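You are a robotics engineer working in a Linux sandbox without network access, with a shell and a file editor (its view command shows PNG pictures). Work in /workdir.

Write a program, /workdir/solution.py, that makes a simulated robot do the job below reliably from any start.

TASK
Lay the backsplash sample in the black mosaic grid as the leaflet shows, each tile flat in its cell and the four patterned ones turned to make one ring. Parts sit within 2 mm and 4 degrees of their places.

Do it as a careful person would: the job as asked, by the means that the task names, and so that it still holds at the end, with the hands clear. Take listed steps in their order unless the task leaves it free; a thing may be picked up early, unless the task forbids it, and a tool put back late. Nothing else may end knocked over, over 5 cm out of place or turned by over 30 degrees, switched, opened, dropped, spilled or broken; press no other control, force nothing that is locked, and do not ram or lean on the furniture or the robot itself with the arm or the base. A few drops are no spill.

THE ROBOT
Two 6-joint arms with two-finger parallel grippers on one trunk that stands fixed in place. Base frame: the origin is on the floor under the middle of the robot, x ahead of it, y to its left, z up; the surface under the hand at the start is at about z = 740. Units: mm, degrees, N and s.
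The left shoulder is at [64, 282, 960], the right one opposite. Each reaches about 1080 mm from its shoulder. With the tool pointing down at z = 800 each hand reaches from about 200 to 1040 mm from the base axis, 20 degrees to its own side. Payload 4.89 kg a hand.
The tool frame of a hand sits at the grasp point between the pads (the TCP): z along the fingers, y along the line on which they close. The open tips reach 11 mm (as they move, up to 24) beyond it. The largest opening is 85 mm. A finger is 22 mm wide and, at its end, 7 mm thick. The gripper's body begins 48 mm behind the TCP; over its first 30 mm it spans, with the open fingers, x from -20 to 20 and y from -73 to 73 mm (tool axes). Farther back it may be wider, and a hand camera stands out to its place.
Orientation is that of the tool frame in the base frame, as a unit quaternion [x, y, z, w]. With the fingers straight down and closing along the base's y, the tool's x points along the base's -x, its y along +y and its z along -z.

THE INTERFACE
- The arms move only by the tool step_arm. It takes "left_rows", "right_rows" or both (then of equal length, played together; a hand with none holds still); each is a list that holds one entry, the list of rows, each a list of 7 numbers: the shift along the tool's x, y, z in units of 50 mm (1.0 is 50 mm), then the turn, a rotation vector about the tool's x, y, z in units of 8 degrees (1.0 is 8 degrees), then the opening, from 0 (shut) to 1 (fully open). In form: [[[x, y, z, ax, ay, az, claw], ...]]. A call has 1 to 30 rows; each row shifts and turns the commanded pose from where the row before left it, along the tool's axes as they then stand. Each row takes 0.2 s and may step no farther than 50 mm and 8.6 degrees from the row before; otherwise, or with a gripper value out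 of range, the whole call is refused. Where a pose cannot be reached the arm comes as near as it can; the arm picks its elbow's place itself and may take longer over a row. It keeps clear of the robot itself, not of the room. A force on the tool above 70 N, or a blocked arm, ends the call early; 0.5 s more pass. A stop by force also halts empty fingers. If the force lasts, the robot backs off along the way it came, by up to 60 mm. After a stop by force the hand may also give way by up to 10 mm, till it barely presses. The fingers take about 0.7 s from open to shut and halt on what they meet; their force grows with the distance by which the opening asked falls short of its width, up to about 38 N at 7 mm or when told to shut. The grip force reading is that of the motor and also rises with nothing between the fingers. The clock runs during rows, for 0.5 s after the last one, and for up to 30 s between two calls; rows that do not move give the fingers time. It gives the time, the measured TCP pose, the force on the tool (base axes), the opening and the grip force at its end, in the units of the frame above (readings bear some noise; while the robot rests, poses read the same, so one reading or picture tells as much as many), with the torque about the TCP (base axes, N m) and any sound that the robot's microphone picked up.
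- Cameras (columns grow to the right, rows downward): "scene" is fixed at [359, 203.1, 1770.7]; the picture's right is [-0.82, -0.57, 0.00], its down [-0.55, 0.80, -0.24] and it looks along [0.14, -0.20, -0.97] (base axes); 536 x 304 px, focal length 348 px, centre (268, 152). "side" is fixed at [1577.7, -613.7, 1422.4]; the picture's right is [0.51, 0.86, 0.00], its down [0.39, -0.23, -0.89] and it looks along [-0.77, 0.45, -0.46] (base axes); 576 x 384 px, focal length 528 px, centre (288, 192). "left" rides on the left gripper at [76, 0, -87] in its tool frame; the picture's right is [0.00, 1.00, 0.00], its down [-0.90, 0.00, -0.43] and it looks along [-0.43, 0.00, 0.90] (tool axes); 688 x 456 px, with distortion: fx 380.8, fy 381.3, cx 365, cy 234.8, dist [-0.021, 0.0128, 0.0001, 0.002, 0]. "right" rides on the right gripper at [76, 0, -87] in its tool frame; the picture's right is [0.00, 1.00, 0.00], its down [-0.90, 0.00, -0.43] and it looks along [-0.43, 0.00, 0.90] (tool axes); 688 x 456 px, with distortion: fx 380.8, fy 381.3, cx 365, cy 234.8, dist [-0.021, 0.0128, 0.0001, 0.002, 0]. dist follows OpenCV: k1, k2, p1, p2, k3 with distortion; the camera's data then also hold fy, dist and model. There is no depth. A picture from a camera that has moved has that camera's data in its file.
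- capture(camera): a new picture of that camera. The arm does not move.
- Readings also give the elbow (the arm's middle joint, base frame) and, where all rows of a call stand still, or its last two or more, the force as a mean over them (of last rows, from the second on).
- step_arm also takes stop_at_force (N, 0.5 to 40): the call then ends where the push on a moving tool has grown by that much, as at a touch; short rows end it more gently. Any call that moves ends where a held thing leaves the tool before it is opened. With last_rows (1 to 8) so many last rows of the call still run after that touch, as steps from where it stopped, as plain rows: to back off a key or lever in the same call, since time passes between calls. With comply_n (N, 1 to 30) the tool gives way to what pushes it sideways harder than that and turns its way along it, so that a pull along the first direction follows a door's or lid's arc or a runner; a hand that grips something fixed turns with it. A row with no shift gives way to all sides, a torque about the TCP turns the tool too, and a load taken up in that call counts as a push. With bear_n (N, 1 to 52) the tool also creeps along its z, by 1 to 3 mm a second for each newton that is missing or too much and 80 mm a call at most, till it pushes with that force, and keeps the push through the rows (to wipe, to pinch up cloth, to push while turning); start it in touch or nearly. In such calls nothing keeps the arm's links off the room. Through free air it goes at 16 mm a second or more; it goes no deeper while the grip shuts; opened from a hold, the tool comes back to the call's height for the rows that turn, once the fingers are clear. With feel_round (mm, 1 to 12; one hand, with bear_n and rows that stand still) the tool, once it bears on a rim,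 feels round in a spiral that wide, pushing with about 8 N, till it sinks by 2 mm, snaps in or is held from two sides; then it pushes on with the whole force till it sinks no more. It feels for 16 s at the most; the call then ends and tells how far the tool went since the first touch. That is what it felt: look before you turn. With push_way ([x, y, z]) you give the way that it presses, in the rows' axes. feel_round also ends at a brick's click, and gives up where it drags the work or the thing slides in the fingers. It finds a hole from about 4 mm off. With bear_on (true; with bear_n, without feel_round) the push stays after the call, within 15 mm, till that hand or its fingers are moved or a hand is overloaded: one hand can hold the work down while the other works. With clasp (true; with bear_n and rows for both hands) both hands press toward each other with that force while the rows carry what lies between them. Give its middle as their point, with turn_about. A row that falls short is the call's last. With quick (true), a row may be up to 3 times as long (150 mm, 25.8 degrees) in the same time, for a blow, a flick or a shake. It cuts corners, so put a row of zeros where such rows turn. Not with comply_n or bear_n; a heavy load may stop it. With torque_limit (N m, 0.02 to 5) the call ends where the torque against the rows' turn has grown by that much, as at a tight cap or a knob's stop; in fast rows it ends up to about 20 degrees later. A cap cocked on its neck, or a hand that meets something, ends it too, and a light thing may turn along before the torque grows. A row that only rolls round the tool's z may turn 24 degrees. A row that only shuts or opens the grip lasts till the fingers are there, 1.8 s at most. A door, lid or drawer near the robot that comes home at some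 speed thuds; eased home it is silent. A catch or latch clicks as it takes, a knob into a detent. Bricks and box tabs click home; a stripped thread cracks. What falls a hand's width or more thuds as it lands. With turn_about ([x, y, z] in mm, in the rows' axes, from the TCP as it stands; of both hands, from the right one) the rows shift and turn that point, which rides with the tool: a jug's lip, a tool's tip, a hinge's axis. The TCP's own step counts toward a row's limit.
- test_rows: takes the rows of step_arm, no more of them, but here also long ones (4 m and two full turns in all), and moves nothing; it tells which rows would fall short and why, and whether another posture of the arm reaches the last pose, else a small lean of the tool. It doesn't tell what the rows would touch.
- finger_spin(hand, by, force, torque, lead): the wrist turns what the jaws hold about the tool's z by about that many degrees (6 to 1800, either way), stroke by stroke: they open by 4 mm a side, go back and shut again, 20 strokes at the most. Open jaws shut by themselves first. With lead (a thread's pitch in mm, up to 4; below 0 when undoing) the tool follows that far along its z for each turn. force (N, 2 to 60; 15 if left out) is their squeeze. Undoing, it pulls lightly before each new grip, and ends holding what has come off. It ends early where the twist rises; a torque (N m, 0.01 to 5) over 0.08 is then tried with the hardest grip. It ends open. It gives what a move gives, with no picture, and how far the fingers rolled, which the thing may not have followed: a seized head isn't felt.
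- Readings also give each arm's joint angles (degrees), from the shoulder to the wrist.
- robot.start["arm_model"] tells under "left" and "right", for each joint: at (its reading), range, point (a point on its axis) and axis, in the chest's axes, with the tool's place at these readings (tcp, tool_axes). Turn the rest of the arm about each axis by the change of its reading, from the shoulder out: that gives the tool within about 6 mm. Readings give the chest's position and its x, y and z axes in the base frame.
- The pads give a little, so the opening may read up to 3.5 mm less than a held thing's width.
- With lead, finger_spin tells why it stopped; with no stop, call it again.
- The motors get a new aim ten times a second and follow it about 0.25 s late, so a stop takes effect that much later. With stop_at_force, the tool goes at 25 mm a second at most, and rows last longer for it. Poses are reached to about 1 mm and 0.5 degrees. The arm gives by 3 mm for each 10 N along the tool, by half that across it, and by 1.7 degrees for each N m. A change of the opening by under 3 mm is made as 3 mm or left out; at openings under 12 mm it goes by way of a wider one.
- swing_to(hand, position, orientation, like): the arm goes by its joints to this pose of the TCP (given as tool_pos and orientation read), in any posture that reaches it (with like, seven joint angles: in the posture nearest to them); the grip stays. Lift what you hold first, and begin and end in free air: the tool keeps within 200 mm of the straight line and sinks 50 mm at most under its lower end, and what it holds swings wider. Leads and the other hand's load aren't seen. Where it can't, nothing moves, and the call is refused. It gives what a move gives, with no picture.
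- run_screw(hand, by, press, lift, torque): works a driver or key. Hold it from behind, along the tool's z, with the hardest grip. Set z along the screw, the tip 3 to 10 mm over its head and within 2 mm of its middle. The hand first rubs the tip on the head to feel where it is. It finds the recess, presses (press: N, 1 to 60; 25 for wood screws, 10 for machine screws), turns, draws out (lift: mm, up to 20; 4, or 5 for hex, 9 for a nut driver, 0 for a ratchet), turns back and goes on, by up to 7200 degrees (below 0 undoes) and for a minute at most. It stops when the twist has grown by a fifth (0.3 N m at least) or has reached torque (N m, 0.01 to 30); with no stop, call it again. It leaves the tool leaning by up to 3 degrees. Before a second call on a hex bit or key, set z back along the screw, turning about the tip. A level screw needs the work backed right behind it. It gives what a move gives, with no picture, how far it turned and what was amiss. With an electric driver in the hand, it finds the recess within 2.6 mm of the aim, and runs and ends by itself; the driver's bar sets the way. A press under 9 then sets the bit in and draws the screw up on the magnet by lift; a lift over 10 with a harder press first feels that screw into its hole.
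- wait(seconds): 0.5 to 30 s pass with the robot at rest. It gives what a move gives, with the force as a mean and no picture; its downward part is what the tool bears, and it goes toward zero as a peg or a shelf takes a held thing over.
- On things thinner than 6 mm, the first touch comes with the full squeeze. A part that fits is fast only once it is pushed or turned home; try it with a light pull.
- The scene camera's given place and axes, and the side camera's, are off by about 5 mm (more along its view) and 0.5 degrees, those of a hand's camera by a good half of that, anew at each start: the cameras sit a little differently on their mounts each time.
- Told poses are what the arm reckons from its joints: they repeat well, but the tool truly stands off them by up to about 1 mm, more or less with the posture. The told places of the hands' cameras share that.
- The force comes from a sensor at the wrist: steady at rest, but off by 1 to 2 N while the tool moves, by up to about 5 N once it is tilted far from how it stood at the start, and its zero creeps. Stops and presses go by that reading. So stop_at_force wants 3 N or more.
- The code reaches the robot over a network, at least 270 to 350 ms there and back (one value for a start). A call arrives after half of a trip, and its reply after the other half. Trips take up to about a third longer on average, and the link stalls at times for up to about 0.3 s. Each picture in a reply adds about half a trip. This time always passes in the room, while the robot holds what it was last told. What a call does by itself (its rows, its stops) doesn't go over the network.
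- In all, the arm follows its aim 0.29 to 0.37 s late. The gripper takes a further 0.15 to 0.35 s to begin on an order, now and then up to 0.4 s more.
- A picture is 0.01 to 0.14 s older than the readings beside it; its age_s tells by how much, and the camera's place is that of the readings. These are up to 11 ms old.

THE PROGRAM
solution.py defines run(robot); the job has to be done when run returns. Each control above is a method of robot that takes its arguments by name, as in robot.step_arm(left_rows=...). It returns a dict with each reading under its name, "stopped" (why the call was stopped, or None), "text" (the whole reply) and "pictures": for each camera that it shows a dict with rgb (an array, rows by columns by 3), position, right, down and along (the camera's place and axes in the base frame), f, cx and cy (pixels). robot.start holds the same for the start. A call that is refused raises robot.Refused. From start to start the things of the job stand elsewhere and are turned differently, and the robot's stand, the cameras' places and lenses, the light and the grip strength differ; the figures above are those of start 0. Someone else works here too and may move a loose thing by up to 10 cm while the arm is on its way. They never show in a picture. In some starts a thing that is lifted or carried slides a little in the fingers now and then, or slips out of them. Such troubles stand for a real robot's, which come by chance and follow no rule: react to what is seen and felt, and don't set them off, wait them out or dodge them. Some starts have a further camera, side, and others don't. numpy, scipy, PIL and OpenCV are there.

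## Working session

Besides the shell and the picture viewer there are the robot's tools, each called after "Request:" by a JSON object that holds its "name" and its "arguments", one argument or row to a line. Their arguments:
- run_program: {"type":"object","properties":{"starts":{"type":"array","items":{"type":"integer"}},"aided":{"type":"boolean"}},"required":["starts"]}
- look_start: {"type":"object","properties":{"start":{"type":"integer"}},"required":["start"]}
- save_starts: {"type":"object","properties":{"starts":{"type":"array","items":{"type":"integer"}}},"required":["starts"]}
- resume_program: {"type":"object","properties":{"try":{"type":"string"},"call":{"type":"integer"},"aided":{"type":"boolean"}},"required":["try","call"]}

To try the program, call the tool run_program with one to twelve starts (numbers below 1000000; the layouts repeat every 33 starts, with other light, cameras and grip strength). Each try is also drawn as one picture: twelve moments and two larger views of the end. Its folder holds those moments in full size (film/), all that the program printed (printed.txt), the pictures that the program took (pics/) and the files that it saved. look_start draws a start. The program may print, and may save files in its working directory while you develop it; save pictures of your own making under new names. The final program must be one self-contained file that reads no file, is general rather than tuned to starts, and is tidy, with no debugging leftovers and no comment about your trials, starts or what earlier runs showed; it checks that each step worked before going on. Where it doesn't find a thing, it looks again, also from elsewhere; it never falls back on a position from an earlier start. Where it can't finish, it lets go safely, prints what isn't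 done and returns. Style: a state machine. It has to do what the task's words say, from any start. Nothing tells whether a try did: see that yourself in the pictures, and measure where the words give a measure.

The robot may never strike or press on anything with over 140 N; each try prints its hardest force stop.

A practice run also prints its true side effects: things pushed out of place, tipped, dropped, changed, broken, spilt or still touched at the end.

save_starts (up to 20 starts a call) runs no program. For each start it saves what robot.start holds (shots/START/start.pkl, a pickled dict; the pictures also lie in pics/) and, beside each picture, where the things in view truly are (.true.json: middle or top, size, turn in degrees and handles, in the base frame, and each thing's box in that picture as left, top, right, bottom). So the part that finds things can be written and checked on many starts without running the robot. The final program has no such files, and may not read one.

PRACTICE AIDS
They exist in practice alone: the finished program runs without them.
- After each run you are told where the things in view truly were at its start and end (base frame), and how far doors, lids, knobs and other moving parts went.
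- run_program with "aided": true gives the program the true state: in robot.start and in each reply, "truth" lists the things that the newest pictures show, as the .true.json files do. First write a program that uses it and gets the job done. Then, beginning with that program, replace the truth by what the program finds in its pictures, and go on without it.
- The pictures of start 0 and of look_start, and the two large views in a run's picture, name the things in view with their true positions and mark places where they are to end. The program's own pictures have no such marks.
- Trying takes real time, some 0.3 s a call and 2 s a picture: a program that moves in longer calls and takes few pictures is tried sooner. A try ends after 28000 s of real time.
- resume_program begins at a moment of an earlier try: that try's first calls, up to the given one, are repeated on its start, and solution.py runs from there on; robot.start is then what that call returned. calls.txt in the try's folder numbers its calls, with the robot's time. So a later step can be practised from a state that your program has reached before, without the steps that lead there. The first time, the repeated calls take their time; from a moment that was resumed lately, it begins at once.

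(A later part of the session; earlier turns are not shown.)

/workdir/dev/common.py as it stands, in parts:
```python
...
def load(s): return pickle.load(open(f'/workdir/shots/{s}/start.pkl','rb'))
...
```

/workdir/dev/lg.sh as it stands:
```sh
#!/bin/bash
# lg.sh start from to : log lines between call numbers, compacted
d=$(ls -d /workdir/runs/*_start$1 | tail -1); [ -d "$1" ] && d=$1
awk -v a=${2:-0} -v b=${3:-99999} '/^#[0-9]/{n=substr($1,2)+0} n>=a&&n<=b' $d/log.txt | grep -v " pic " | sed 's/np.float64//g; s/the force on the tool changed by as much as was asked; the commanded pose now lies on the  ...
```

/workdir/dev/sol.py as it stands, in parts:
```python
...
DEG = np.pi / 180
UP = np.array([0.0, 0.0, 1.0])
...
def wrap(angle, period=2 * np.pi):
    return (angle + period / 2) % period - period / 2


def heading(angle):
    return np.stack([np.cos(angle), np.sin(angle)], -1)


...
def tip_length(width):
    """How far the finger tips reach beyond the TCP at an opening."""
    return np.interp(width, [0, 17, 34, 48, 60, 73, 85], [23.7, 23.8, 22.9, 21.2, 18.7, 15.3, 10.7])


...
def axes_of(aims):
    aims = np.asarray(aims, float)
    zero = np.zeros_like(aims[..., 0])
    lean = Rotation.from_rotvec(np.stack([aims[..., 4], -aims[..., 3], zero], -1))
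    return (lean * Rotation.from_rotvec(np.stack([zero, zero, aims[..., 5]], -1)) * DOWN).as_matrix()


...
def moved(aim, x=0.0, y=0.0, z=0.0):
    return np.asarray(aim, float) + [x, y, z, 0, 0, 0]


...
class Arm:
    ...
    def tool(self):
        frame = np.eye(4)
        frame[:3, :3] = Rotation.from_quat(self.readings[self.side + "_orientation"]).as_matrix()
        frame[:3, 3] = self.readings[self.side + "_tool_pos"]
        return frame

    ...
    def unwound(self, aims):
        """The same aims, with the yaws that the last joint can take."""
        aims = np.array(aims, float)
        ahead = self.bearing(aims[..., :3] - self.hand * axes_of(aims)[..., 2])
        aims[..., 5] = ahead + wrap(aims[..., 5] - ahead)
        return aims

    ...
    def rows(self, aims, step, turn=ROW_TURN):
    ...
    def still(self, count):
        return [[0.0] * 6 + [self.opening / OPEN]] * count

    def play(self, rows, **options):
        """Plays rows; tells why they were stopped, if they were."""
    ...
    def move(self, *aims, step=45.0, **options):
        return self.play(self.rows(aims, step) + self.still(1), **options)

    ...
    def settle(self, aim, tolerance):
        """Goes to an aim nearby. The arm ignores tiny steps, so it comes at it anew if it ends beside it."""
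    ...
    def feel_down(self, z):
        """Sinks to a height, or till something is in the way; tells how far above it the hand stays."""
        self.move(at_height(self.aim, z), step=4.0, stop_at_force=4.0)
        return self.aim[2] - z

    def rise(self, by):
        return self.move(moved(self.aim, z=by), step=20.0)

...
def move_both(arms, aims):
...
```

```bash
cd /workdir/runs; ls 018_start92; cat 018_start92/printed.txt; grep -ri "hardest" --include=*.txt . | head; sed -n 55,62p 018_start92/calls.txt | cut -c1-300; cd ../dev; python3 - <<'E'
import pickle
s,c=pickle.load(open('/workdir/runs/018_start92/calls.pkl','rb'))
for i in (56,57,58,74):
    print(c[i-1][2]['text'][:1500]); print('-----')
E
```

```text
calls.pkl
calls.txt
film
film.png
log.txt
pics
printed.txt
solution.py
carry: the patterned tile left the hand
carry: the patterned tile left the hand
carry: the long white tile left the hand
Done: all tiles are laid.
calls 638 pics 101 t 1127 cpu 90
55 133.7 s step_arm
56 135.8 s step_arm
57 137.4 s step_arm
58 140.9 s step_arm
59 142.8 s step_arm
60 143.2 s test_rows
61 145.2 s step_arm
62 145.6 s capture
t: 135.8
left_tool_pos: [721.8, -28.4, 779.6]
left_orientation: [-0.002, 1.0, -0.003, -0.001]
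left_ft_force: [0.1, 0.2, 1.9]
left_ft_torque: [-0.05, -0.03, 0.01]
left_gripper_width: 0.0
left_grasp_force: 28.2
left_joint angles: [24.4, 54.0, 0.0, 64.7, 118.8, 89.7, 24.6]
left_elbow: [370.1, 272.0, 1210.0]
right_tool_pos: [327.8, -518.8, 1238.5]
right_orientation: [0.0, 1.0, 0.002, 0.0]
right_ft_force: [0.3, 0.4, -0.2]
right_ft_torque: [-0.05, 0.04, 0.0]
right_gripper_width: 72.4
right_grasp_force: 0.2
right_joint angles: [-48.4, -29.6, 0.0, 96.9, 67.2, 89.8, -48.4]
right_elbow: [-74.0, -259.0, 1329.8]
left joints allow a turn about the tool's z of: [200.0, -150.0]
chest position: [-0.1, -0.0, 960.1]
chest axes: [[1.0, 0.0, 0.0], [0.0, 1.0, 0.0], [0.0, 0.0, 1.0]]
stopped in row 6 (left hand): the force on the tool changed by as much as was asked; the commanded pose now lies on the row's line, as far along as the tool got
-----
t: 137.4
left_tool_pos: [721.8, -28.4, 779.5]
left_orientation: [-0.002, 1.0, -0.003, 0.0]
left_ft_force: [-3.1, 1.6, 11.0]
left_mean force: [-2.62, 1.56, 8.86]
left_ft_torque: [0.06, -0.04, 0.02]
left_gripper_width: 0.0
left_grasp_force: 28.0
left_joint angles: [24.4, 54.0, 0.0, 64.7, 118.8, 89.8, 24.6]
left_elbow: [370.1, 272.0, 1210.0]
right_tool_pos: [327.4, -518.8, 1238.6]
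right_orientation: [0.0, 1.0, 0.002, 0.001]
right_ft_force: [0.3, 0.7, -0.2]
right_mean force: [0.27, 0.64, -0.2]
right_ft_torque: [-0.09, 0.05, -0.01]
right_gripper_width: 72.4
right_grasp_force: 0.1
right_joint angles: [-48.4, -29.6, 0.0, 96.9, 67.2, 89.8, -48.4]
right_elbow: [-74.0, -259.0, 1329.8]
left joints allow a turn about the tool's z of: [200.0, -150.0]
chest position: [-0.4, -0.0, 960.1]
chest axes: [[1.0, 0.0, 0.0003], [0.0, 1.0, 0.0], [-0.0003, 0.0, 1.0]]
-----
t: 140.9
left_tool_pos: [674.2, -28.5, 779.6]
left_orientation: [-0.003, 1.0, -0.003, 0.014]
left_ft_force: [-1.2, 0.9, 2.9]
left_ft_torque: [-0.1, 0.01, 0.0]
left_gripper_width: 0.0
left_grasp_force: 28.4
left_joint angles: [26.1, 48.6, 0.0, 75.8, 126.0, 90.4, 26.4]
left_elbow: [343.1, 273.0, 1241.0]
right_tool_pos: [327.7, -518.8, 1238.5]
right_orientation: [0.0, 1.0, 0.002, 0.001]
right_ft_force: [0.6, 0.9, 0.0]
right_ft_torque: [-0.12, 0.07, 0.0]
right_gripper_width: 72.4
right_grasp_force: 0.0
right_joint angles: [-48.4, -29.6, 0.0, 96.9, 67.2, 89.8, -48.4]
right_elbow: [-74.0, -259.0, 1329.8]
left joints allow a turn about the tool's z of: [200.0, -140.0]
chest position: [-0.1, -0.0, 960.1]
chest axes: [[1.0, 0.0, 0.0], [0.0, 1.0, 0.0], [0.0, 0.0, 1.0]]
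stops so far: 1, the hardest at 70 N
stopped in row 12 (left hand): the force on the tool passed its limit at 70 N (the readings are from after the stop); the commanded pose is now the measured one
-----
t: 168.3
left_tool_pos: [333.4, 519.6, 1243.5]
left_orientation: [0.0, 1.0, 0.002, -0.004]
left_ft_force: [-0.7, 0.5, 1.1]
left_ft_torque: [-0.07, -0.09, -0.01]
left_gripper_width: 72.1
left_grasp_force: 0.0
left_joint angles: [-47.0, -28.3, 0.0, 95.6, 67.1, 90.5, -47.0]
left_elbow: [-71.9, 268.1, 1334.1]
right_tool_pos: [672.8, -27.6, 777.0]
right_orientation: [-0.004, 1.0, 0.0, 0.001]
right_ft_force: [-0.4, 0.5, 1.7]
right_ft_torque: [-0.03, 0.08, -0.01]
right_gripper_width: 0.0
right_grasp_force: 27.6
right_joint angles: [22.0, 45.6, 0.0, 81.8, 127.5, 90.0, 21.5]
right_elbow: [338.9, -300.0, 1257.0]
right joints allow a turn about the tool's z of: [150.0, -190.0]
chest position: [-0.2, -0.0, 960.1]
chest axes: [[1.0, 0.0, 0.0001], [0.0, 1.0, 0.0], [-0.0001, 0.0, 1.0]]
stops so far: 2, the hardest at 70 N
stopped in row 3 (right hand): the force on the tool passed its limit at 70 N (the readings are from after the stop); the commanded pose is now the measured one
-----
```

```bash
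cd /workdir/dev; ./lg.sh 92 40 135 200 | grep -v settled | head -80
```

```text
#46 t=96 CALIBRATE 
#46 t=96 TAKE_STOCK 
   notice 8 known [2 0 4 2] errs [('p' (2.0)) ('g' (2.2)) ('g' (2.5)) ('b' (2.2)) ('b' (2.7)) ('p' (2.1)) ('g' (2.5)) ('g' (11.1))]
   notice 9 known [4 0 4 4] errs [('b' (3.1)) ('g' (3.3)) ('b' (4.8)) ('p' (3.9)) ('g' (3.3)) ('b' (167.9)) ('p' (4.1)) ('g' (4.1)) ('g' (4.9))]
   notice 14 known [4 4 4 4] errs [('g' (2.6)) ('g' (2.7)) ('b' (167.9)) ('b' (3.1)) ('p' (2.8)) ('b' (2.5)) ('l' (4.2)) ('l' (3.3)) ('l' (1.8)) ('l' (2.2)) ('g' (3.0)) ('p' (3.5)) ('p' (2.8)) ('p' (3
   notice 14 known [4 4 4 4] errs [('b' (1.6)) ('b' (3.9)) ('l' (3.1)) ('g' (1.5)) ('l' (3.8)) ('b' (169.0)) ('g' (1.8)) ('l' (2.4)) ('p' (2.0)) ('p' (2.2)) ('p' (3.1)) ('p' (2.6)) ('l' (3.1))]
   notice 1 known [4 4 4 4] errs []
   notice 1 known [4 4 4 4] errs []
   notice 5 known [4 4 4 4] errs [('p' (1.5)) ('l' (1.7)) ('g' (8.2)) ('g' (2.1))]
   notice 2 known [4 4 4 4] errs [('l' (1.5))]
   notice 2 known [4 4 4 4] errs [('l' (2.3))]
   notice 1 known [4 4 4 4] errs [('p' (1.7))]
   notice 4 known [4 4 4 4] errs [('l' (2.2)) ('l' (4.0)) ('p' (2.9)) ('p' (2.9))]
   notice 1 known [4 4 4 4] errs [('p' (2.1))]
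#46 t=96 MOVE_GRID Drag None ('left' 'hook' 4 180) [721.3 -28.2 778.7 0.3] shift [-59.0 -0.4]
   grid [809.3 -27.5 749.9 0.0 -0.1 90.3] n 875 share 0.98 err [-0.7 0.5 -0.1] 0.3
   notice 6 known [4 4 4 4] errs [('p' (2.2)) ('p' (2.6)) ('b' (2.6)) ('l' (2.3))]
   #56 stop: stopped in row 6 (left hand): TOUCH [] [721.8 -28.4 779.6] F [0.1 0.2 1.9] w 0.0
   feel 9.9 at [721.8 -28.4 779.6 -0.1 -0.3 0.2] F [0.1 0.2 1.9]
   #58 stop: stopped in row 12 (left hand): the force on the tool passed its limit at 70 N (the readings are from after the stop); the commanded pose is now the measured one [] [674.2 -28.5 779.6] F [
   grid [765.7 -26.7 749.9 -0.2 -0.1 90.2] n 749 share 0.92 err [0.7 1.3 -0.1] 0.2
#62 t=145 MOVE_GRID Drag None ('right' 'hook' 4 180) [677.7 -27.0 778.7 0.2] shift [-19.0 -0.1]
   grid [765.4 -26.8 750.2 -0.2 -0.1 90.2] n 1004 share 0.97 err [0.4 1.2 0.2] 0.2
   notice 5 known [4 4 4 4] errs [('p' (1.8))]
   #72 stop: stopped in row 6 (right hand): TOUCH [] [677.8 -27.6 779.0] F [0.2 -0.3 0.9] w 0.0
   feel 9.3 at [677.8 -27.6 779.0 -0.0 0.1 0.5] F [0.2 -0.3 0.9]
   #74 stop: stopped in row 3 (right hand): the force on the tool passed its limit at 70 N (the readings are from after the stop); the commanded pose is now the measured one [] [672.8 -27.6 777.0] F [
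   grid [763.4 -25.6 750.0 -0.1 -0.0 90.2] n 565 share 0.67 err [-52.6 0.4 -0.0] 0.2
#78 t=173 PICK patterned [780.7 -206.3 745.0 -166.0] ('right' 1 0) open 60.0 cost 0 -> cell 1
   notice 2 known [4 4 4 4] errs []
   regrasp [779.8 -206.8 764.2 -75.7] open 60.0 cost 0 err [-0.2 1.2 0.0] 0.3
   feel 0.4 at [779.9 -206.6 764.6 -0.1 -0.1 -75.5] F [-0.3 0.3 1.1]
#86 t=188 CARRY 
   held True [-0.4 -0.6 -19.7 0.0 -0.3 0.2] err [-0.9 1.0 -0.5] 0.4
   grid None
   grid None
   grid [815.5 -25.3 749.8 -0.0 -0.1 90.2] n 706 share 0.96 err [-0.5 0.7 -0.2] 0.2
   held True [-0.4 -0.6 -19.7 0.0 -0.4 0.2] err [-0.5 0.4 0.0] -0.0
   grid [815.3 -25.4 750.2 -0.0 -0.1 90.2] n 476 share 0.92 err [-0.7 0.6 0.2] 0.2
#95 t=199 LAY 
   feel 0.1 at [790.3 -52.1 781.4 0.0 0.2 -90.2] F [-0.1 -0.3 0.1]
  FAULT miss by [3.1 -3.1] -10
#101 t=210 CHECK 
   grid [815.4 -25.6 750.1 -0.0 -0.1 90.2] n 643 share 0.89 err [-0.6 0.4 0.1] 0.2
   sits 1 True mis 0.2 true off [0.5 -0.3 0.0] -0
#102 t=210 FEEL_SEAT 
   #107 stop: stopped in row 6 (right hand): TOUCH [] [789.2 -51.6 789.1] F [0.1 -0.4 1.7] w 0.0
   feel 9.4 at [789.2 -51.6 789.1 0.1 0.1 -89.9] F [0.1 -0.4 1.7]
   TAP 1 right h 0.40 F 1.7 more [0.3 4.4 0.3 4.7] at [789.0 -52.0 -90.0] lean [0.1 0.1] true off [1.0 -0.0 0.0]
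#110 t=224 MOVE_GRID Drag None ('left' 'hook' 4 180) [727.4 -25.9 778.7 0.2] shift [-64.0 -0.2]
   grid [815.9 -25.5 749.9 -0.0 -0.1 90.2] n 1014 share 0.97 err [-0.1 0.5 -0.1] 0.2
   notice 2 known [3 4 4 4] errs [('g' (5.3))]
   #120 stop: stopped in row 6 (left hand): TOUCH [] [728.0 -26.1 779.5] F [-0.3 0.9 2.6] w 0.0
   feel 9.8 at [728.0 -26.1 779.5 0.1] F [-0.3 0.9 2.6]
   #123 stop: stopped in row 2 (left hand): the force on the tool passed its limit at 70 N (the readings are from after the stop); the commanded pose is now the measured one [] [664.0 -25.9 779.5] F [
   grid [755.9 -24.7 750.0 -0.2 -0.1 90.2] n 713 share 0.91 err [0.9 1.3 -0.0] 0.2
#127 t=255 PICK patterned [745.2 224.0 745.0 3.9] ('left' 2 0) open 60.0 cost 0 -> cell 3
   notice 3 known [3 4 4 4] errs [('p' (1.6))]
   regrasp [745.2 223.8 764.2 -175.9] open 60.0 cost 0 err [0.2 0.8 0.0] 0.1
   feel -0.3 at [744.8 223.7 763.9 0.1 0.3 -176.0] F [-0.2 0.7 1.0]
#135 t=273 CARRY 
   held True [0.2 1.2 -19.6 -0.1 -0.1 -0.0] err [0.4 1.0 -0.8] 0.2
   grid [755.5 -24.5 749.8 0.0 -0.0 90.2] n 377 share 0.92 err [0.5 1.5 -0.2] 0.2
```

```bash
cd /workdir/dev; cat exp.sh; sed -n 75,178p parts/10_base.py | grep -n "^def " ; python3 - <<'E'
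import pickle
s,c=pickle.load(open('/workdir/runs/018_start92/calls.pkl','rb'))
print([t for t in s['truth'] if 'grid' in t['name']])
print(c[56][1])
E
```

```text
#!/bin/bash
# usage: exp.sh file.py  -> solution.py = library parts + experiment
cd /workdir/dev; cat parts/[0-5]*.py $1 > ../solution.py
1:def wrap(angle, period=2 * np.pi):
5:def heading(angle):
9:def turned(xy, angle):
15:def frame_of(pose):
23:def pose_of(frame):
27:def apply(frame, points):
31:def box(frame, size, centre=(0, 0, 0)):
36:def outline(xy, yaw, size, step=4.0):
45:def patch(xs, ys, step=2.0):
51:def gap_to(points, pose, size):
57:def rib_distance(xy):
63:def seat_in_grid(cell):
69:def misfit(kind, frame, seat):
76:def tip_length(width):
81:def gripper_boxes(tool, width):
92:def robust_solve(residuals, start, mean, sigma, scale, rounds=4):
[{'name': 'mosaic grid', 'centre': [810.0, -28.0, 750.0], 'size': [236.0, 276.0, 20.0], 'yaw': -90.0, 'tilt': 0, 'foot_top_z': [740.0, 760.0]}]
{'left_rows': [[[0.0, 0.0, 0.0, 0.0, 0.0, 0.0, 0.0], [0.0, 0.0, 0.0, 0.0, 0.0, 0.0, 0.0], [0.0, 0.0, 0.0, 0.0, 0.0, 0.0, 0.0]]], 'bear_n': 11.0, 'push_way': [-0.0020119718323943466, 0.0059959160571752, 0.9999800002799962]}
```

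```bash
cd /workdir/dev; cat > e_hook.py <<'E'


def touching(aims):
    aims = np.array(aims, float)
    tips = np.array([(x, y, tip_length(0)) for x in (-11, 11) for y in (-7, 7)])
    corners = np.einsum("...ij,kj->...ki", axes_of(aims), tips)
    weights = np.exp(-corners[..., 2:])
    aims[..., :3] -= (weights * corners).sum(-2) / weights.sum(-2)
    return aims

def run(robot):
    rd = dict(robot.start)
    arms = [Arm(robot, s, rd) for s in ("left", "right")]
    move_both(arms, [a.rest for a in arms])
    g = [t for t in robot.start['truth'] if 'grid' in t['name']][0]
    home = np.array(g['centre'][:2])
    arm = arms[0] if home[1] > -20 else arms[1]
    out = open('out.txt', 'w')
    def grid():
        r = robot.capture(camera=arm.side)
        g = [t for t in r['truth'] if 'grid' in t['name']][0]
        return np.array(g['centre'][:2]), wrap(g['yaw'] * DEG - np.pi / 2, np.pi)
    xy, yaw = home, wrap(g['yaw'] * DEG - np.pi / 2, np.pi)
    arm.opening = 0.0
    arm.move([xy[0] - 120, xy[1], 900, 0, 0, 0])
    V = ['base', 'turn40', 'turn90', 'stop25', 'lean12', 'pos']
    for rnd in range(4):
        for v in V:
            for sgn in (-1, 1):
                way = sgn * heading(yaw)
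                turn = {'turn40': 40, 'turn90': 90}.get(v, 0) * DEG
                half = {'turn40': 13.5, 'turn90': 8}.get(v, 11)
                aside = -np.clip(sgn * -1 * yaw / DEG * 4, -15, 15) * 0
                p = xy - 78 * heading(yaw) + way * (24 - half - 3) + heading(yaw + np.pi / 2) * np.clip(sgn * yaw / DEG * 3, -20, 20)
                lean = (way * 12 * DEG) if v == 'lean12' else np.zeros(2)
                if v == 'lean12': p = p + way * 11
                aim = arm.unwound(touching([*p, 755.0, *lean, yaw + turn]))
                dist = (xy[0] - (home[0] - 60)) if sgn < 0 else (home[0] - xy[0])
                shift = sgn * np.array([max(dist, 20) + 4, 0]) + [0, np.clip(home[1] - xy[1], -5, 5)]
                try:
                    arm.move(moved(aim, z=25), step=20.0)
                    arm.settle(moved(aim, z=12), 1.5)
                except Trouble as e:
                    out.write(f'{v} {e}\n')
                off = arm.feel_down(aim[2] - 9) - 9
                start = arm.aim
                press = {"bear_n": 11.0, "push_way": list(map(float, -UP @ arm.tool[:3, :3]))}
                try:
                    if v == 'pos':
                        arm.move(moved(arm.aim, z=-3.0), step=4.0)
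                        f0 = arm.force
                        st = arm.play(arm.rows([moved(arm.aim, *shift)], 5.0) + arm.still(1), stop_at_force=30.0)
                    else:
                        arm.play(arm.still(3), **press)
                        f0 = arm.force
                        st = arm.play(arm.rows([moved(arm.aim, *shift)], 5.0), **press, **({'stop_at_force': 25.0} if v == 'stop25' else {}))
                except robot.Refused as e:
                    st = 'REFUSED ' + str(e)
                went, f = arm.aim - start, arm.force
                arm.move(moved(arm.aim, *(-2 * way), 6), moved(arm.aim, z=50), step=15.0)
                new, yaw = grid()
                out.write(f'{v} {sgn} x {xy[0]:.0f} off {off:.1f} f0 {f0[2]:.0f} asked {shift[0]:.0f} went {went[0]:.1f} dz {went[2]:.1f} F {np.round(f)} grid {np.round(new - xy)} yaw {yaw / DEG:.0f} {(st or "")[:75]}\n'); out.flush()
                xy = new
    arm.rise(60)
E
./exp.sh e_hook.py
```

```text
(no output)
```

Request:
{"name": "run_program", "arguments": {
  "starts": [92,89,109],
  "aided": true
}}

```text
start 92: the program ran to its end; ended at 604 s after 339 calls; force stops 14, the hardest at 83 N; side effects: none; picture: runs/019_start92/film.png
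truly, at the start (base frame, mm): mosaic grid middle [810.0, -28.0, 750.0], turned -90.0 degrees; patterned tile middle [768.0, 136.0, 745.0], turned -100.0 degrees; long white tile middle [880.0, 154.0, 745.0], turned 3.0 degrees; green tile middle [659.0, 155.0, 745.0], turned -78.0 degrees; blue liner tile middle [692.0, 290.0, 748.0], turned -9.0 degrees; patterned tile middle [790.0, -295.0, 745.0], turned -108.0 degrees; long white tile middle [896.0, -197.0, 745.0], turned 2.0 degrees; green tile middle [646.0, -194.0, 745.0], turned -100.0 degrees; blue liner tile middle [640.0, -386.0, 748.0], turned 76.0 degrees; patterned tile middle [745.0, 223.0, 745.0], turned 4.0 degrees; long white tile middle [965.0, 249.0, 745.0], turned -24.0 degrees; green tile middle [658.0, 231.0, 745.0], turned -88.0 degrees; blue liner tile middle [814.0, 304.0, 748.0], turned -174.0 degrees; patterned tile middle [780.0, -208.0, 745.0], turned -166.0 degrees; long white tile middle [939.0, -311.0, 745.0], turned 63.0 degrees; green tile middle [653.0, -285.0, 745.0], turned 7.0 degrees
truly, at the end (base frame, mm): mosaic grid middle [765.0, -21.0, 750.0], turned -93.0 degrees; patterned tile middle [768.0, 136.0, 745.0], turned -100.0 degrees; long white tile middle [880.0, 154.0, 745.0], turned 3.0 degrees; green tile middle [659.0, 155.0, 745.0], turned -78.0 degrees; blue liner tile middle [692.0, 290.0, 748.0], turned -9.0 degrees; patterned tile middle [790.0, -295.0, 745.0], turned -108.0 degrees; long white tile middle [896.0, -197.0, 745.0], turned 2.0 degrees; green tile middle [646.0, -194.0, 745.0], turned -100.0 degrees; blue liner tile middle [640.0, -386.0, 748.0], turned 76.0 degrees; patterned tile middle [745.0, 223.0, 745.0], turned 4.0 degrees; long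 white tile middle [965.0, 249.0, 745.0], turned -24.0 degrees; green tile middle [658.0, 231.0, 745.0], turned -88.0 degrees; blue liner tile middle [814.0, 304.0, 748.0], turned -174.0 degrees; patterned tile middle [780.0, -208.0, 745.0], turned -166.0 degrees; long white tile middle [939.0, -311.0, 745.0], turned 63.0 degrees; green tile middle [653.0, -285.0, 745.0], turned 7.0 degrees

start 89: the program ran to its end; ended at 570 s after 339 calls; force stops 13, the hardest at 79 N; side effects: tile corner0 broken; tile corner1 broken; picture: runs/019_start89/film.png
truly, at the start (base frame, mm): mosaic grid middle [810.0, -28.0, 750.0], turned -90.0 degrees; patterned tile middle [741.0, 131.0, 745.0], turned -93.0 degrees; long white tile middle [864.0, 147.0, 745.0], turned 3.0 degrees; green tile middle [619.0, -122.0, 745.0], turned 1.0 degrees; blue liner tile middle [719.0, 297.0, 748.0], turned -14.0 degrees; patterned tile middle [676.0, -205.0, 745.0], turned -10.0 degrees; long white tile middle [792.0, -203.0, 745.0], turned 27.0 degrees; green tile middle [626.0, 15.0, 745.0], turned -87.0 degrees; blue liner tile middle [655.0, -374.0, 748.0], turned 38.0 degrees; patterned tile middle [749.0, 223.0, 745.0], turned 71.0 degrees; long white tile middle [895.0, 221.0, 745.0], turned -8.0 degrees; green tile middle [665.0, 201.0, 745.0], turned 80.0 degrees; blue liner tile middle [913.0, 289.0, 748.0], turned -10.0 degrees; patterned tile middle [811.0, -381.0, 745.0], turned -21.0 degrees; long white tile middle [839.0, -295.0, 745.0], turned 9.0 degrees; green tile middle [663.0, -278.0, 745.0], turned -91.0 degrees
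truly, at the end (base frame, mm): mosaic grid middle [746.0, -27.0, 750.0], turned -90.0 degrees; patterned tile middle [741.0, 131.0, 745.0], turned -93.0 degrees; long white tile middle [864.0, 147.0, 745.0], turned 3.0 degrees; green tile middle [-1902.0, -8799.0, -59995.0], turned 0.0 degrees; blue liner tile middle [719.0, 297.0, 748.0], turned -14.0 degrees; patterned tile middle [676.0, -205.0, 745.0], turned -10.0 degrees; long white tile middle [792.0, -203.0, 745.0], turned 27.0 degrees; green tile middle [-5904.0, -8798.0, -59995.0], turned -90.0 degrees; blue liner tile middle [655.0, -374.0, 748.0], turned 38.0 degrees; patterned tile middle [749.0, 223.0, 745.0], turned 71.0 degrees; long white tile middle [895.0, 221.0, 745.0], turned -8.0 degrees; green tile middle [665.0, 201.0, 745.0], turned 80.0 degrees; blue liner tile middle [913.0, 289.0, 748.0], turned -10.0 degrees; patterned tile middle [811.0, -381.0, 745.0], turned -21.0 degrees; long white tile middle [839.0, -295.0, 745.0], turned 9.0 degrees; green tile middle [663.0, -278.0, 745.0], turned -91.0 degrees

start 109: the program ran to its end; ended at 560 s after 339 calls; force stops 5, the hardest at 70 N; side effects: none; picture: runs/019_start109/film.png
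truly, at the start (base frame, mm): mosaic grid middle [840.0, -15.0, 750.0], turned -89.0 degrees; patterned tile middle [648.0, 71.0, 745.0], turned -91.0 degrees; long white tile middle [848.0, 148.0, 745.0], turned 0.0 degrees; green tile middle [626.0, 145.0, 745.0], turned 178.0 degrees; blue liner tile middle [676.0, 306.0, 748.0], turned 175.0 degrees; patterned tile middle [821.0, -440.0, 745.0], turned 157.0 degrees; long white tile middle [926.0, -363.0, 745.0], turned -2.0 degrees; green tile middle [816.0, -319.0, 745.0], turned -85.0 degrees; blue liner tile middle [739.0, -288.0, 748.0], turned 85.0 degrees; patterned tile middle [876.0, 229.0, 745.0], turned 2.0 degrees; long white tile middle [968.0, 248.0, 745.0], turned 70.0 degrees; green tile middle [644.0, 245.0, 745.0], turned -83.0 degrees; blue liner tile middle [757.0, 207.0, 748.0], turned -14.0 degrees; patterned tile middle [802.0, -211.0, 745.0], turned 7.0 degrees; long white tile middle [956.0, -250.0, 745.0], turned -135.0 degrees; green tile middle [677.0, -211.0, 745.0], turned -118.0 degrees
truly, at the end (base frame, mm): mosaic grid middle [803.0, -15.0, 750.0], turned -91.0 degrees; patterned tile middle [613.0, 71.0, 745.0], turned -91.0 degrees; long white tile middle [848.0, 148.0, 745.0], turned 0.0 degrees; green tile middle [626.0, 145.0, 745.0], turned 178.0 degrees; blue liner tile middle [676.0, 306.0, 748.0], turned 175.0 degrees; patterned tile middle [821.0, -440.0, 745.0], turned 157.0 degrees; long white tile middle [926.0, -363.0, 745.0], turned -2.0 degrees; green tile middle [816.0, -319.0, 745.0], turned -85.0 degrees; blue liner tile middle [739.0, -288.0, 748.0], turned 85.0 degrees; patterned tile middle [876.0, 229.0, 745.0], turned 2.0 degrees; long white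 tile middle [968.0, 248.0, 745.0], turned 70.0 degrees; green tile middle [644.0, 245.0, 745.0], turned -83.0 degrees; blue liner tile middle [757.0, 207.0, 748.0], turned -14.0 degrees; patterned tile middle [802.0, -211.0, 745.0], turned 7.0 degrees; long white tile middle [956.0, -250.0, 745.0], turned -135.0 degrees; green tile middle [677.0, -211.0, 745.0], turned -118.0 degrees
```

```bash
cd /workdir/runs; for s in 92 89 109; do echo == $s; sed 's/stopped in row//; s/ (left hand)//; s/ (right hand)//; s/the force on the tool //' 019_start$s/out.txt | sort -s -k1,1 | awk '{ if ($0 ~ /:/) print; else print $1,$2,"x",$4,"ask",$10,"went",$12,"ok",$16,$17,$18,$19 }' | cut -c1-135; done
```

```text
== 92
base -1 x 810 off 0.2 f0 12 asked -64 went -58.4 dz 0.1 F [0. 0. 0.] grid [-56.  -1.] yaw 0  13: passed its limit at 7
base 1 x 754 off 0.2 f0 11 asked 60 went 6.6 dz 0.1 F [-1. -0.  2.] grid [3. 1.] yaw 0  4: passed its limit at 70
base -1 x 786 off 0.3 f0 12 asked -40 went -35.1 dz 0.2 F [-1.  0.  1.] grid [-31.  -1.] yaw 0  9: passed its limit at 70
base 1 x 755 off 0.2 f0 12 asked 59 went 6.8 dz 0.0 F [-5.  0.  5.] grid [4. 1.] yaw 0  4: passed its limit at 70
base -1 x 764 ask -24 went -19.7 ok [10. -0. 6.] grid
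base 1 x 748 off 0.3 f0 12 asked 66 went 55.8 dz 0.1 F [ 1. -1.  3.] grid [54.  1.] yaw 0  14: passed its limit at 7
base -1 x 755 ask -24 went -19.7 ok [ 8. -2. 10.]
base 1 x 739 off 0.3 f0 12 asked 75 went 9.7 dz 0.0 F [1. 0. 3.] grid [7. 0.] yaw -1  5: passed its limit at 70
lean12 -1 x 798 ask -52 went -52.6 ok [0. 0. 1.] grid
lean12 1 x 798 ask 24 went 22.6 ok [-5. 2. 10.] grid
lean12 -1 x 792 ask -46 went -45.8 ok [0. 1. 2.] grid
lean12 1 x 792 ask 24 went 23.7 ok [-6. 0. 13.] grid
lean12 -1 x 786 ask -40 went -39.9 ok [ 1. -0. 1.]
lean12 1 x 786 ask 28 went 27.5 ok [-7. 0. 11.] grid
lean12 -1 x 788 ask -42 went -42.6 ok [0. 0. 1.] grid
lean12 1 x 788 off 1.2 f0 12 asked 26 went 24.7 dz -0.8 F [ 0. -0.  2.] grid [68.  1.] yaw -5  6: passed its limit at 70
pos -1 x 799 off 0.2 f0 7 asked -53 went -28.7 dz 0.2 F [ 0. -0.  0.] grid [-29.   0.] yaw 0  9: changed by as much as 
pos 1 x 770 off 0.4 f0 6 asked 44 went 14.2 dz -0.1 F [ 3. -0.  4.] grid [16.  0.] yaw 0  6: changed by as much as 
pos -1 x 793 ask -47 went -44.0 ok [ 9. -0. 5.]
pos 1 x 753 off 0.4 f0 8 asked 61 went 14.3 dz 1.1 F [1. 0. 2.] grid [11.  1.] yaw 0  5: changed by as much as 
pos -1 x 786 ask -40 went -36.8 ok [ 8. -2. 4.]
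pos 1 x 753 off 0.4 f0 7 asked 61 went 5.9 dz 0.0 F [ 0. -1.  4.] grid [2. 0.] yaw -1  4: passed its limit at 70
pos -1 x 856 ask -110 went -107.5 ok [ 9. -1. 4.]
pos 1 x 753 off 0.2 f0 7 asked 61 went 14.8 dz 0.3 F [ 0. -2.  3.] grid [12.  0.] yaw -3  6: passed its limit at 70
stop25 -1 x 803 off 0.3 f0 13 asked -57 went -13.4 dz 0.6 F [ 1.  0. -0.] grid [-13.   0.] yaw 0  6: changed by as much as 
stop25 1 x 790 off 0.4 f0 12 asked 24 went 7.9 dz 0.1 F [1. 0. 2.] grid [8. 0.] yaw 0  5: changed by as much as 
stop25 -1 x 804 off 0.5 f0 12 asked -58 went -19.0 dz 0.2 F [1. 0. 0.] grid [-17.   0.] yaw 0  8: changed by as much as 
stop25 1 x 787 off 0.4 f0 11 asked 27 went 6.4 dz 0.2 F [1. 0. 2.] grid [5. 0.] yaw 0  4: changed by as much as 
stop25 -1 x 795 off 0.3 f0 12 asked -49 went -17.2 dz 0.4 F [-0. -0.  2.] grid [-17.   0.] yaw -1  7: changed by as much as 
stop25 1 x 778 off 0.4 f0 11 asked 36 went 7.1 dz -0.2 F [ 1. -1.  2.] grid [8. 1.] yaw -1  5: changed by as much as 
stop25 -1 x 778 off 0.4 f0 11 asked -32 went -9.6 dz -0.1 F [ 0. -0.  1.] grid [-8.  0.] yaw -1  5: changed by as much as 
stop25 1 x 770 off 0.4 f0 12 asked 44 went 21.0 dz 1.5 F [-4. -1.  5.] grid [18.  1.] yaw -1  7: passed its limit at 70
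turn40 -1 x 757 ask -24 went -17.5 ok [14. -0. 10.] grid
turn40 1 x 744 off 0.4 f0 11 asked 70 went 50.1 dz 4.2 F [ 2. -1.  4.] grid [44.  1.] yaw 0  14: passed its limit at 7
turn40 -1 x 759 ask -24 went -17.8 ok [14. 0. 12.] grid
turn40 1 x 746 ask 68 went 65.8 ok [-7. -0. 10.] grid
turn40 -1 x 802 ask -56 went -48.9 ok [13. -0. 9.] grid
turn40 1 x 759 ask 55 went 50.2 ok [-16. -1. 14.] grid
turn40 -1 x 746 ask -24 went -17.3 ok [14. -1. 11.] grid
turn40 1 x 733 off 0.5 f0 12 asked 81 went 27.6 dz 4.5 F [ 1. -1.  2.] grid [19.  1.] yaw -1  9: passed its limit at 83
turn90 -1 x 788 ask -42 went -36.2 ok [15. -0. 11.] grid
turn90 1 x 758 ask 56 went 52.0 ok [-14. 0. 14.] grid
turn90 -1 x 792 off 0.1 f0 11 asked -46 went -38.6 dz 4.9 F [-1. -0.  0.] grid [-28.  -1.] yaw 0  10: passed its limit at 7
turn90 1 x 764 ask 50 went 45.9 ok [-13. 0. 10.] grid
turn90 -1 x 803 ask -57 went -51.9 ok [10. -0. 17.] grid
turn90 1 x 768 ask 46 went 44.8 ok [-6. 0. 12.] grid
turn90 -1 x 752 ask -24 went -18.3 ok [14. -0. 10.] grid
turn90 1 x 739 ask 75 went 73.6 ok [-7. -1. 13.] grid
== 89
base -1 x 810 off 0.9 f0 12 asked -64 went -58.5 dz 0.3 F [0. 0. 0.] grid [-55.   0.] yaw 0  13: passed its limit at 7
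base 1 x 755 off 1.0 f0 13 asked 59 went 16.5 dz -0.1 F [ 0. -0.  2.] grid [13.  0.] yaw 0  7: passed its limit at 70
base -1 x 751 off 0.8 f0 12 asked -24 went -17.5 dz 0.2 F [ 0. -0.  0.] grid [-15.   0.] yaw 0  5: passed its limit at 70
base 1 x 736 off 1.0 f0 13 asked 78 went 8.1 dz 0.5 F [-1. -0.  0.] grid [5. 0.] yaw 0  5: passed its limit at 79
base -1 x 761 ask -24 went -19.4 ok [ 8. -1. 15.]
base 1 x 744 off 0.9 f0 14 asked 70 went 17.9 dz 0.7 F [-0.  0.  0.] grid [15.  0.] yaw 0  7: passed its limit at 70
base -1 x 758 off 1.1 f0 11 asked -24 went -18.2 dz -0.2 F [-0.  0.  1.] grid [-15.   0.] yaw 0  5: passed its limit at 70
base 1 x 743 off 0.8 f0 13 asked 71 went 6.5 dz 0.0 F [-4. -1.  4.] grid [3. 0.] yaw 0  5: passed its limit at 70
lean12 -1 x 781 off 4.4 f0 13 asked -35 went -34.9 dz -5.4 F [-1. -0.  2.] grid [0. 0.] yaw 0  8: passed its limit at 70
lean12 1 x 781 ask 33 went 32.2 ok [-7. 3. 12.] grid
lean12 -1 x 777 ask -31 went -31.1 ok [0. 0. 0.] grid
lean12 1 x 777 ask 37 went 35.5 ok [-8. 1. 12.] grid
lean12 -1 x 780 ask -34 went -34.8 ok [ 0. -0. 0.]
lean12 1 x 780 ask 34 went 32.9 ok [-6. 1. 12.] grid
lean12 -1 x 753 ask -24 went -21.2 ok [ 6. 1. 11.]
lean12 1 x 753 ask 61 went 60.7 ok [-6. 0. 12.] grid
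pos -1 x 782 ask -36 went -33.8 ok [ 3. -1. 2.]
pos 1 x 751 off 0.8 f0 7 asked 63 went 3.8 dz 0.2 F [-1. -1.  3.] grid [0. 0.] yaw 0  4: passed its limit at 70
pos -1 x 778 ask -32 went -28.4 ok [ 8. -1. 4.]
pos 1 x 752 off 1.0 f0 7 asked 62 went 11.1 dz 0.0 F [-0. -0.  0.] grid [9. 0.] yaw 0  6: passed its limit at 70
pos -1 x 780 ask -34 went -30.6 ok [8. 0. 3.] grid
pos 1 x 752 off 1.0 f0 7 asked 62 went 8.0 dz -0.1 F [2. 1. 4.] grid [6. 0.] yaw 0  4: changed by as much as 
pos -1 x 753 ask -24 went -19.7 ok [ 9. -1. 5.]
pos 1 x 735 off 1.0 f0 7 asked 79 went 12.3 dz -0.1 F [2. 0. 4.] grid [11.  0.] yaw 0  6: changed by as much as 
stop25 -1 x 793 off 0.9 f0 13 asked -47 went -16.2 dz 0.2 F [-0.  0.  0.] grid [-16.   0.] yaw 0  7: changed by as much as 
stop25 1 x 777 off 0.9 f0 11 asked 37 went 5.9 dz 0.0 F [ 0. -1.  4.] grid [4. 0.] yaw 0  4: changed by as much as 
stop25 -1 x 776 off 0.9 f0 11 asked -30 went -11.6 dz 0.2 F [-0.  0.  1.] grid [-11.   0.] yaw 0  6: changed by as much as 
stop25 1 x 765 off 0.9 f0 13 asked 49 went 11.7 dz 0.0 F [-0.  0.  1.] grid [12.  0.] yaw 0  6: changed by as much as 
stop25 -1 x 789 off 0.9 f0 13 asked -43 went -14.9 dz 0.2 F [-0.  0. -0.] grid [-15.  -1.] yaw 0  6: changed by as much as 
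stop25 1 x 774 off 1.0 f0 14 asked 40 went 8.6 dz 0.0 F [-0. -0.  2.] grid [6. 1.] yaw 0  5: passed its limit at 70
stop25 -1 x 768 ask -24 went -19.7 ok [ 9. -1. 11.]
stop25 1 x 751 off 0.8 f0 11 asked 63 went 4.5 dz 0.0 F [ 0. -0.  1.] grid [2. 0.] yaw 0  3: changed by as much as 
turn40 -1 x 768 ask -24 went -18.1 ok [14. -0. 11.] grid
turn40 1 x 754 ask 60 went 57.9 ok [-7. -1. 12.] grid
turn40 -1 x 741 ask -24 went -18.1 ok [13. -0. 11.] grid
turn40 1 x 727 ask 87 went 85.2 ok [-8. -1. 12.] grid
turn40 -1 x 759 ask -24 went -19.5 ok [14. 0. 11.] grid
turn40 1 x 745 ask 69 went 66.7 ok [-7. -0. 12.] grid
turn40 -1 x 746 ask -24 went -18.3 ok [14. -2. 11.] grid
turn40 1 x 733 ask 81 went 80.0 ok [-7. -1. 13.] grid
turn90 -1 x 785 ask -39 went -33.1 ok [14. -0. 12.] grid
turn90 1 x 758 ask 56 went 54.9 ok [-7. -0. 11.] grid
turn90 -1 x 754 ask -24 went -17.8 ok [14. 0. 12.] grid
turn90 1 x 741 ask 73 went 71.5 ok [-9. -1. 14.] grid
turn90 -1 x 767 ask -24 went -17.6 ok [15. 0. 14.] grid
turn90 1 x 754 ask 60 went 58.5 ok [-7. -0. 10.] grid
turn90 -1 x 757 ask -24 went -18.1 ok [13. 1. 11.] grid
turn90 1 x 744 ask 70 went 68.2 ok [-8. -2. 14.] grid
== 109
base -1 x 840 ask -64 went -55.4 ok [13. 2. 18.] grid
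base 1 x 784 off 1.9 f0 12 asked 60 went 15.9 dz 0.2 F [0. 0. 2.] grid [13.  0.] yaw 1  6: passed its limit at 70 
base -1 x 828 ask -52 went -44.9 ok [13. 0. 15.] grid
base 1 x 784 ask 60 went 57.1 ok [-11. -1. 10.] grid
base -1 x 818 ask -42 went -36.7 ok [12. 0. 11.] grid
base 1 x 784 off 1.6 f0 11 asked 60 went 6.9 dz 0.2 F [-1.  0.  1.] grid [3. 0.] yaw -1  4: passed its limit at 70 
base -1 x 837 ask -61 went -56.0 ok [11. 0. 9.] grid
base 1 x 783 ask 61 went 57.6 ok [-14. 1. 12.] grid
lean12 -1 x 820 ask -44 went -44.4 ok [ 1. -0. 1.]
lean12 1 x 820 ask 24 went 23.0 ok [-6. -4. 10.] grid
lean12 -1 x 835 off 5.3 f0 13 asked -59 went -33.7 dz -5.2 F [ 0. -0.  1.] grid [0. 0.] yaw -1  9: passed its limit at 70 
lean12 1 x 835 off 5.3 f0 12 asked 24 went 9.0 dz 0.8 F [-2.  0.  4.] grid [0. 0.] yaw -1  4: passed its limit at 70 
lean12 -1 x 800 ask -24 went -20.9 ok [ 6. 0. 11.]
lean12 1 x 800 off 5.4 f0 11 asked 44 went 7.8 dz 0.8 F [-0.  0.  3.] grid [1. 0.] yaw -1  4: passed its limit at 70 
lean12 -1 x 825 ask -49 went -49.5 ok [0. 0. 1.] grid
lean12 1 x 825 ask 24 went 23.0 ok [-7. -2. 12.] grid
pos -1 x 820 off 1.7 f0 7 asked -44 went -13.3 dz 0.1 F [-1. -1.  1.] grid [-15.   0.] yaw 0  6: changed by as much as w
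pos 1 x 805 off 1.9 f0 6 asked 39 went 23.6 dz 0.0 F [2. 0. 4.] grid [23.  0.] yaw 0  8: changed by as much as w
pos -1 x 835 ask -59 went -54.7 ok [9. 1. 4.] grid
pos 1 x 781 off 1.7 f0 7 asked 63 went 36.0 dz 0.3 F [-1. -0.  1.] grid [37. -2.] yaw -1  11: changed by as much as 
pos -1 x 801 ask -25 went -21.8 ok [ 9. -0. 4.]
pos 1 x 781 ask 63 went 58.9 ok [-11. 0. 9.] grid
pos -1 x 825 ask -49 went -45.3 ok [8. 0. 4.] grid
pos 1 x 782 off 1.7 f0 7 asked 62 went 21.9 dz 0.1 F [0. 2. 4.] grid [21. -1.] yaw -1  7: changed by as much as w
stop25 -1 x 811 off 1.8 f0 13 asked -35 went -5.9 dz 0.4 F [ 0. -1.  0.] grid [-7.  0.] yaw 0  5: changed by as much as w
stop25 1 x 804 off 1.8 f0 10 asked 40 went 15.8 dz 0.2 F [-1. -0.  2.] grid [16.  0.] yaw 0  7: changed by as much as w
stop25 -1 x 832 off 1.7 f0 10 asked -56 went -17.5 dz 0.2 F [-0.  0.  1.] grid [-18.   0.] yaw -1  7: changed by as much as w
stop25 1 x 814 off 1.8 f0 12 asked 30 went 21.8 dz 0.1 F [-0.  0.  3.] grid [21.  0.] yaw -1  7: changed by as much as w
stop25 -1 x 814 off 1.8 f0 11 asked -38 went -20.6 dz 0.1 F [-1. -0.  2.] grid [-20.   0.] yaw -1  8: changed by as much as w
stop25 1 x 794 off 1.7 f0 11 asked 50 went 6.3 dz 0.3 F [-0.  1.  4.] grid [6. 0.] yaw -1  4: changed by as much as w
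stop25 -1 x 834 off 1.7 f0 11 asked -58 went -15.0 dz 0.3 F [-1. -0.  1.] grid [-17.   1.] yaw -1  7: changed by as much as w
stop25 1 x 817 off 1.7 f0 10 asked 27 went 7.3 dz 0.2 F [0. 1. 4.] grid [ 8. -1.] yaw -1  5: changed by as much as w
turn40 -1 x 797 ask -24 went -16.7 ok [15. 0. 12.] grid
turn40 1 x 784 ask 60 went 59.6 ok [-6. 0. 11.] grid
turn40 -1 x 836 ask -60 went -53.0 ok [14. -0. 10.] grid
turn40 1 x 786 ask 58 went 57.7 ok [-7. -1. 10.] grid
turn40 -1 x 787 ask -24 went -16.7 ok [12. 0. 11.] grid
turn40 1 x 774 ask 70 went 68.7 ok [-7. -1. 10.] grid
turn40 -1 x 837 ask -61 went -54.0 ok [14. -0. 12.] grid
turn40 1 x 787 ask 57 went 55.8 ok [-7. -1. 11.] grid
turn90 -1 x 814 ask -38 went -30.4 ok [15. 0. 13.] grid
turn90 1 x 790 ask 54 went 53.5 ok [-6. -0. 12.] grid
turn90 -1 x 807 ask -31 went -23.6 ok [15. -1. 12.] grid
turn90 1 x 788 ask 56 went 51.9 ok [-16. 0. 14.] grid
turn90 -1 x 800 ask -24 went -17.5 ok [14. 0. 12.] grid
turn90 1 x 787 ask 57 went 54.7 ok [-8. 1. 13.] grid
turn90 -1 x 809 ask -33 went -26.8 ok [14. 0. 13.] grid
turn90 1 x 788 ask 56 went 53.3 ok [-14. 1. 14.] grid
```

```bash
cd /workdir/dev
python3 - <<'E'
s=open('e_hook.py').read()
s=s.replace("V = ['base', 'turn40', 'turn90', 'stop25', 'lean12', 'pos']","V = ['40_11', '90_11', '40_15', '90_15', '65_13', '90_19']")
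s=s.replace("turn = {'turn40': 40, 'turn90': 90}.get(v, 0) * DEG","turn = int(v[:2]) * DEG")
s=s.replace("half = {'turn40': 13.5, 'turn90': 8}.get(v, 11)","half = 11 * np.cos(turn) + 7.5 * np.sin(turn)")
s=s.replace('"bear_n": 11.0','"bear_n": float(v[3:])').replace("home[0] - 60","home[0] - 50").replace("max(dist, 20) + 4","max(dist, 10) + 9")
s=s.replace("arm = arms[0] if home[1] > -20 else arms[1]","arm = arms[int(sum(robot.start['left_tool_pos']) * 10) % 2]")
s=s.replace("out.write(f'{v} {sgn} x","out.write(f'{v} {sgn} {arm.side[0]} slip {sgn * (went[0] - new[0] + xy[0]):.0f} x")
open('e_hook.py','w').write(s)
E
./exp.sh e_hook.py
```

```text
(no output)
```

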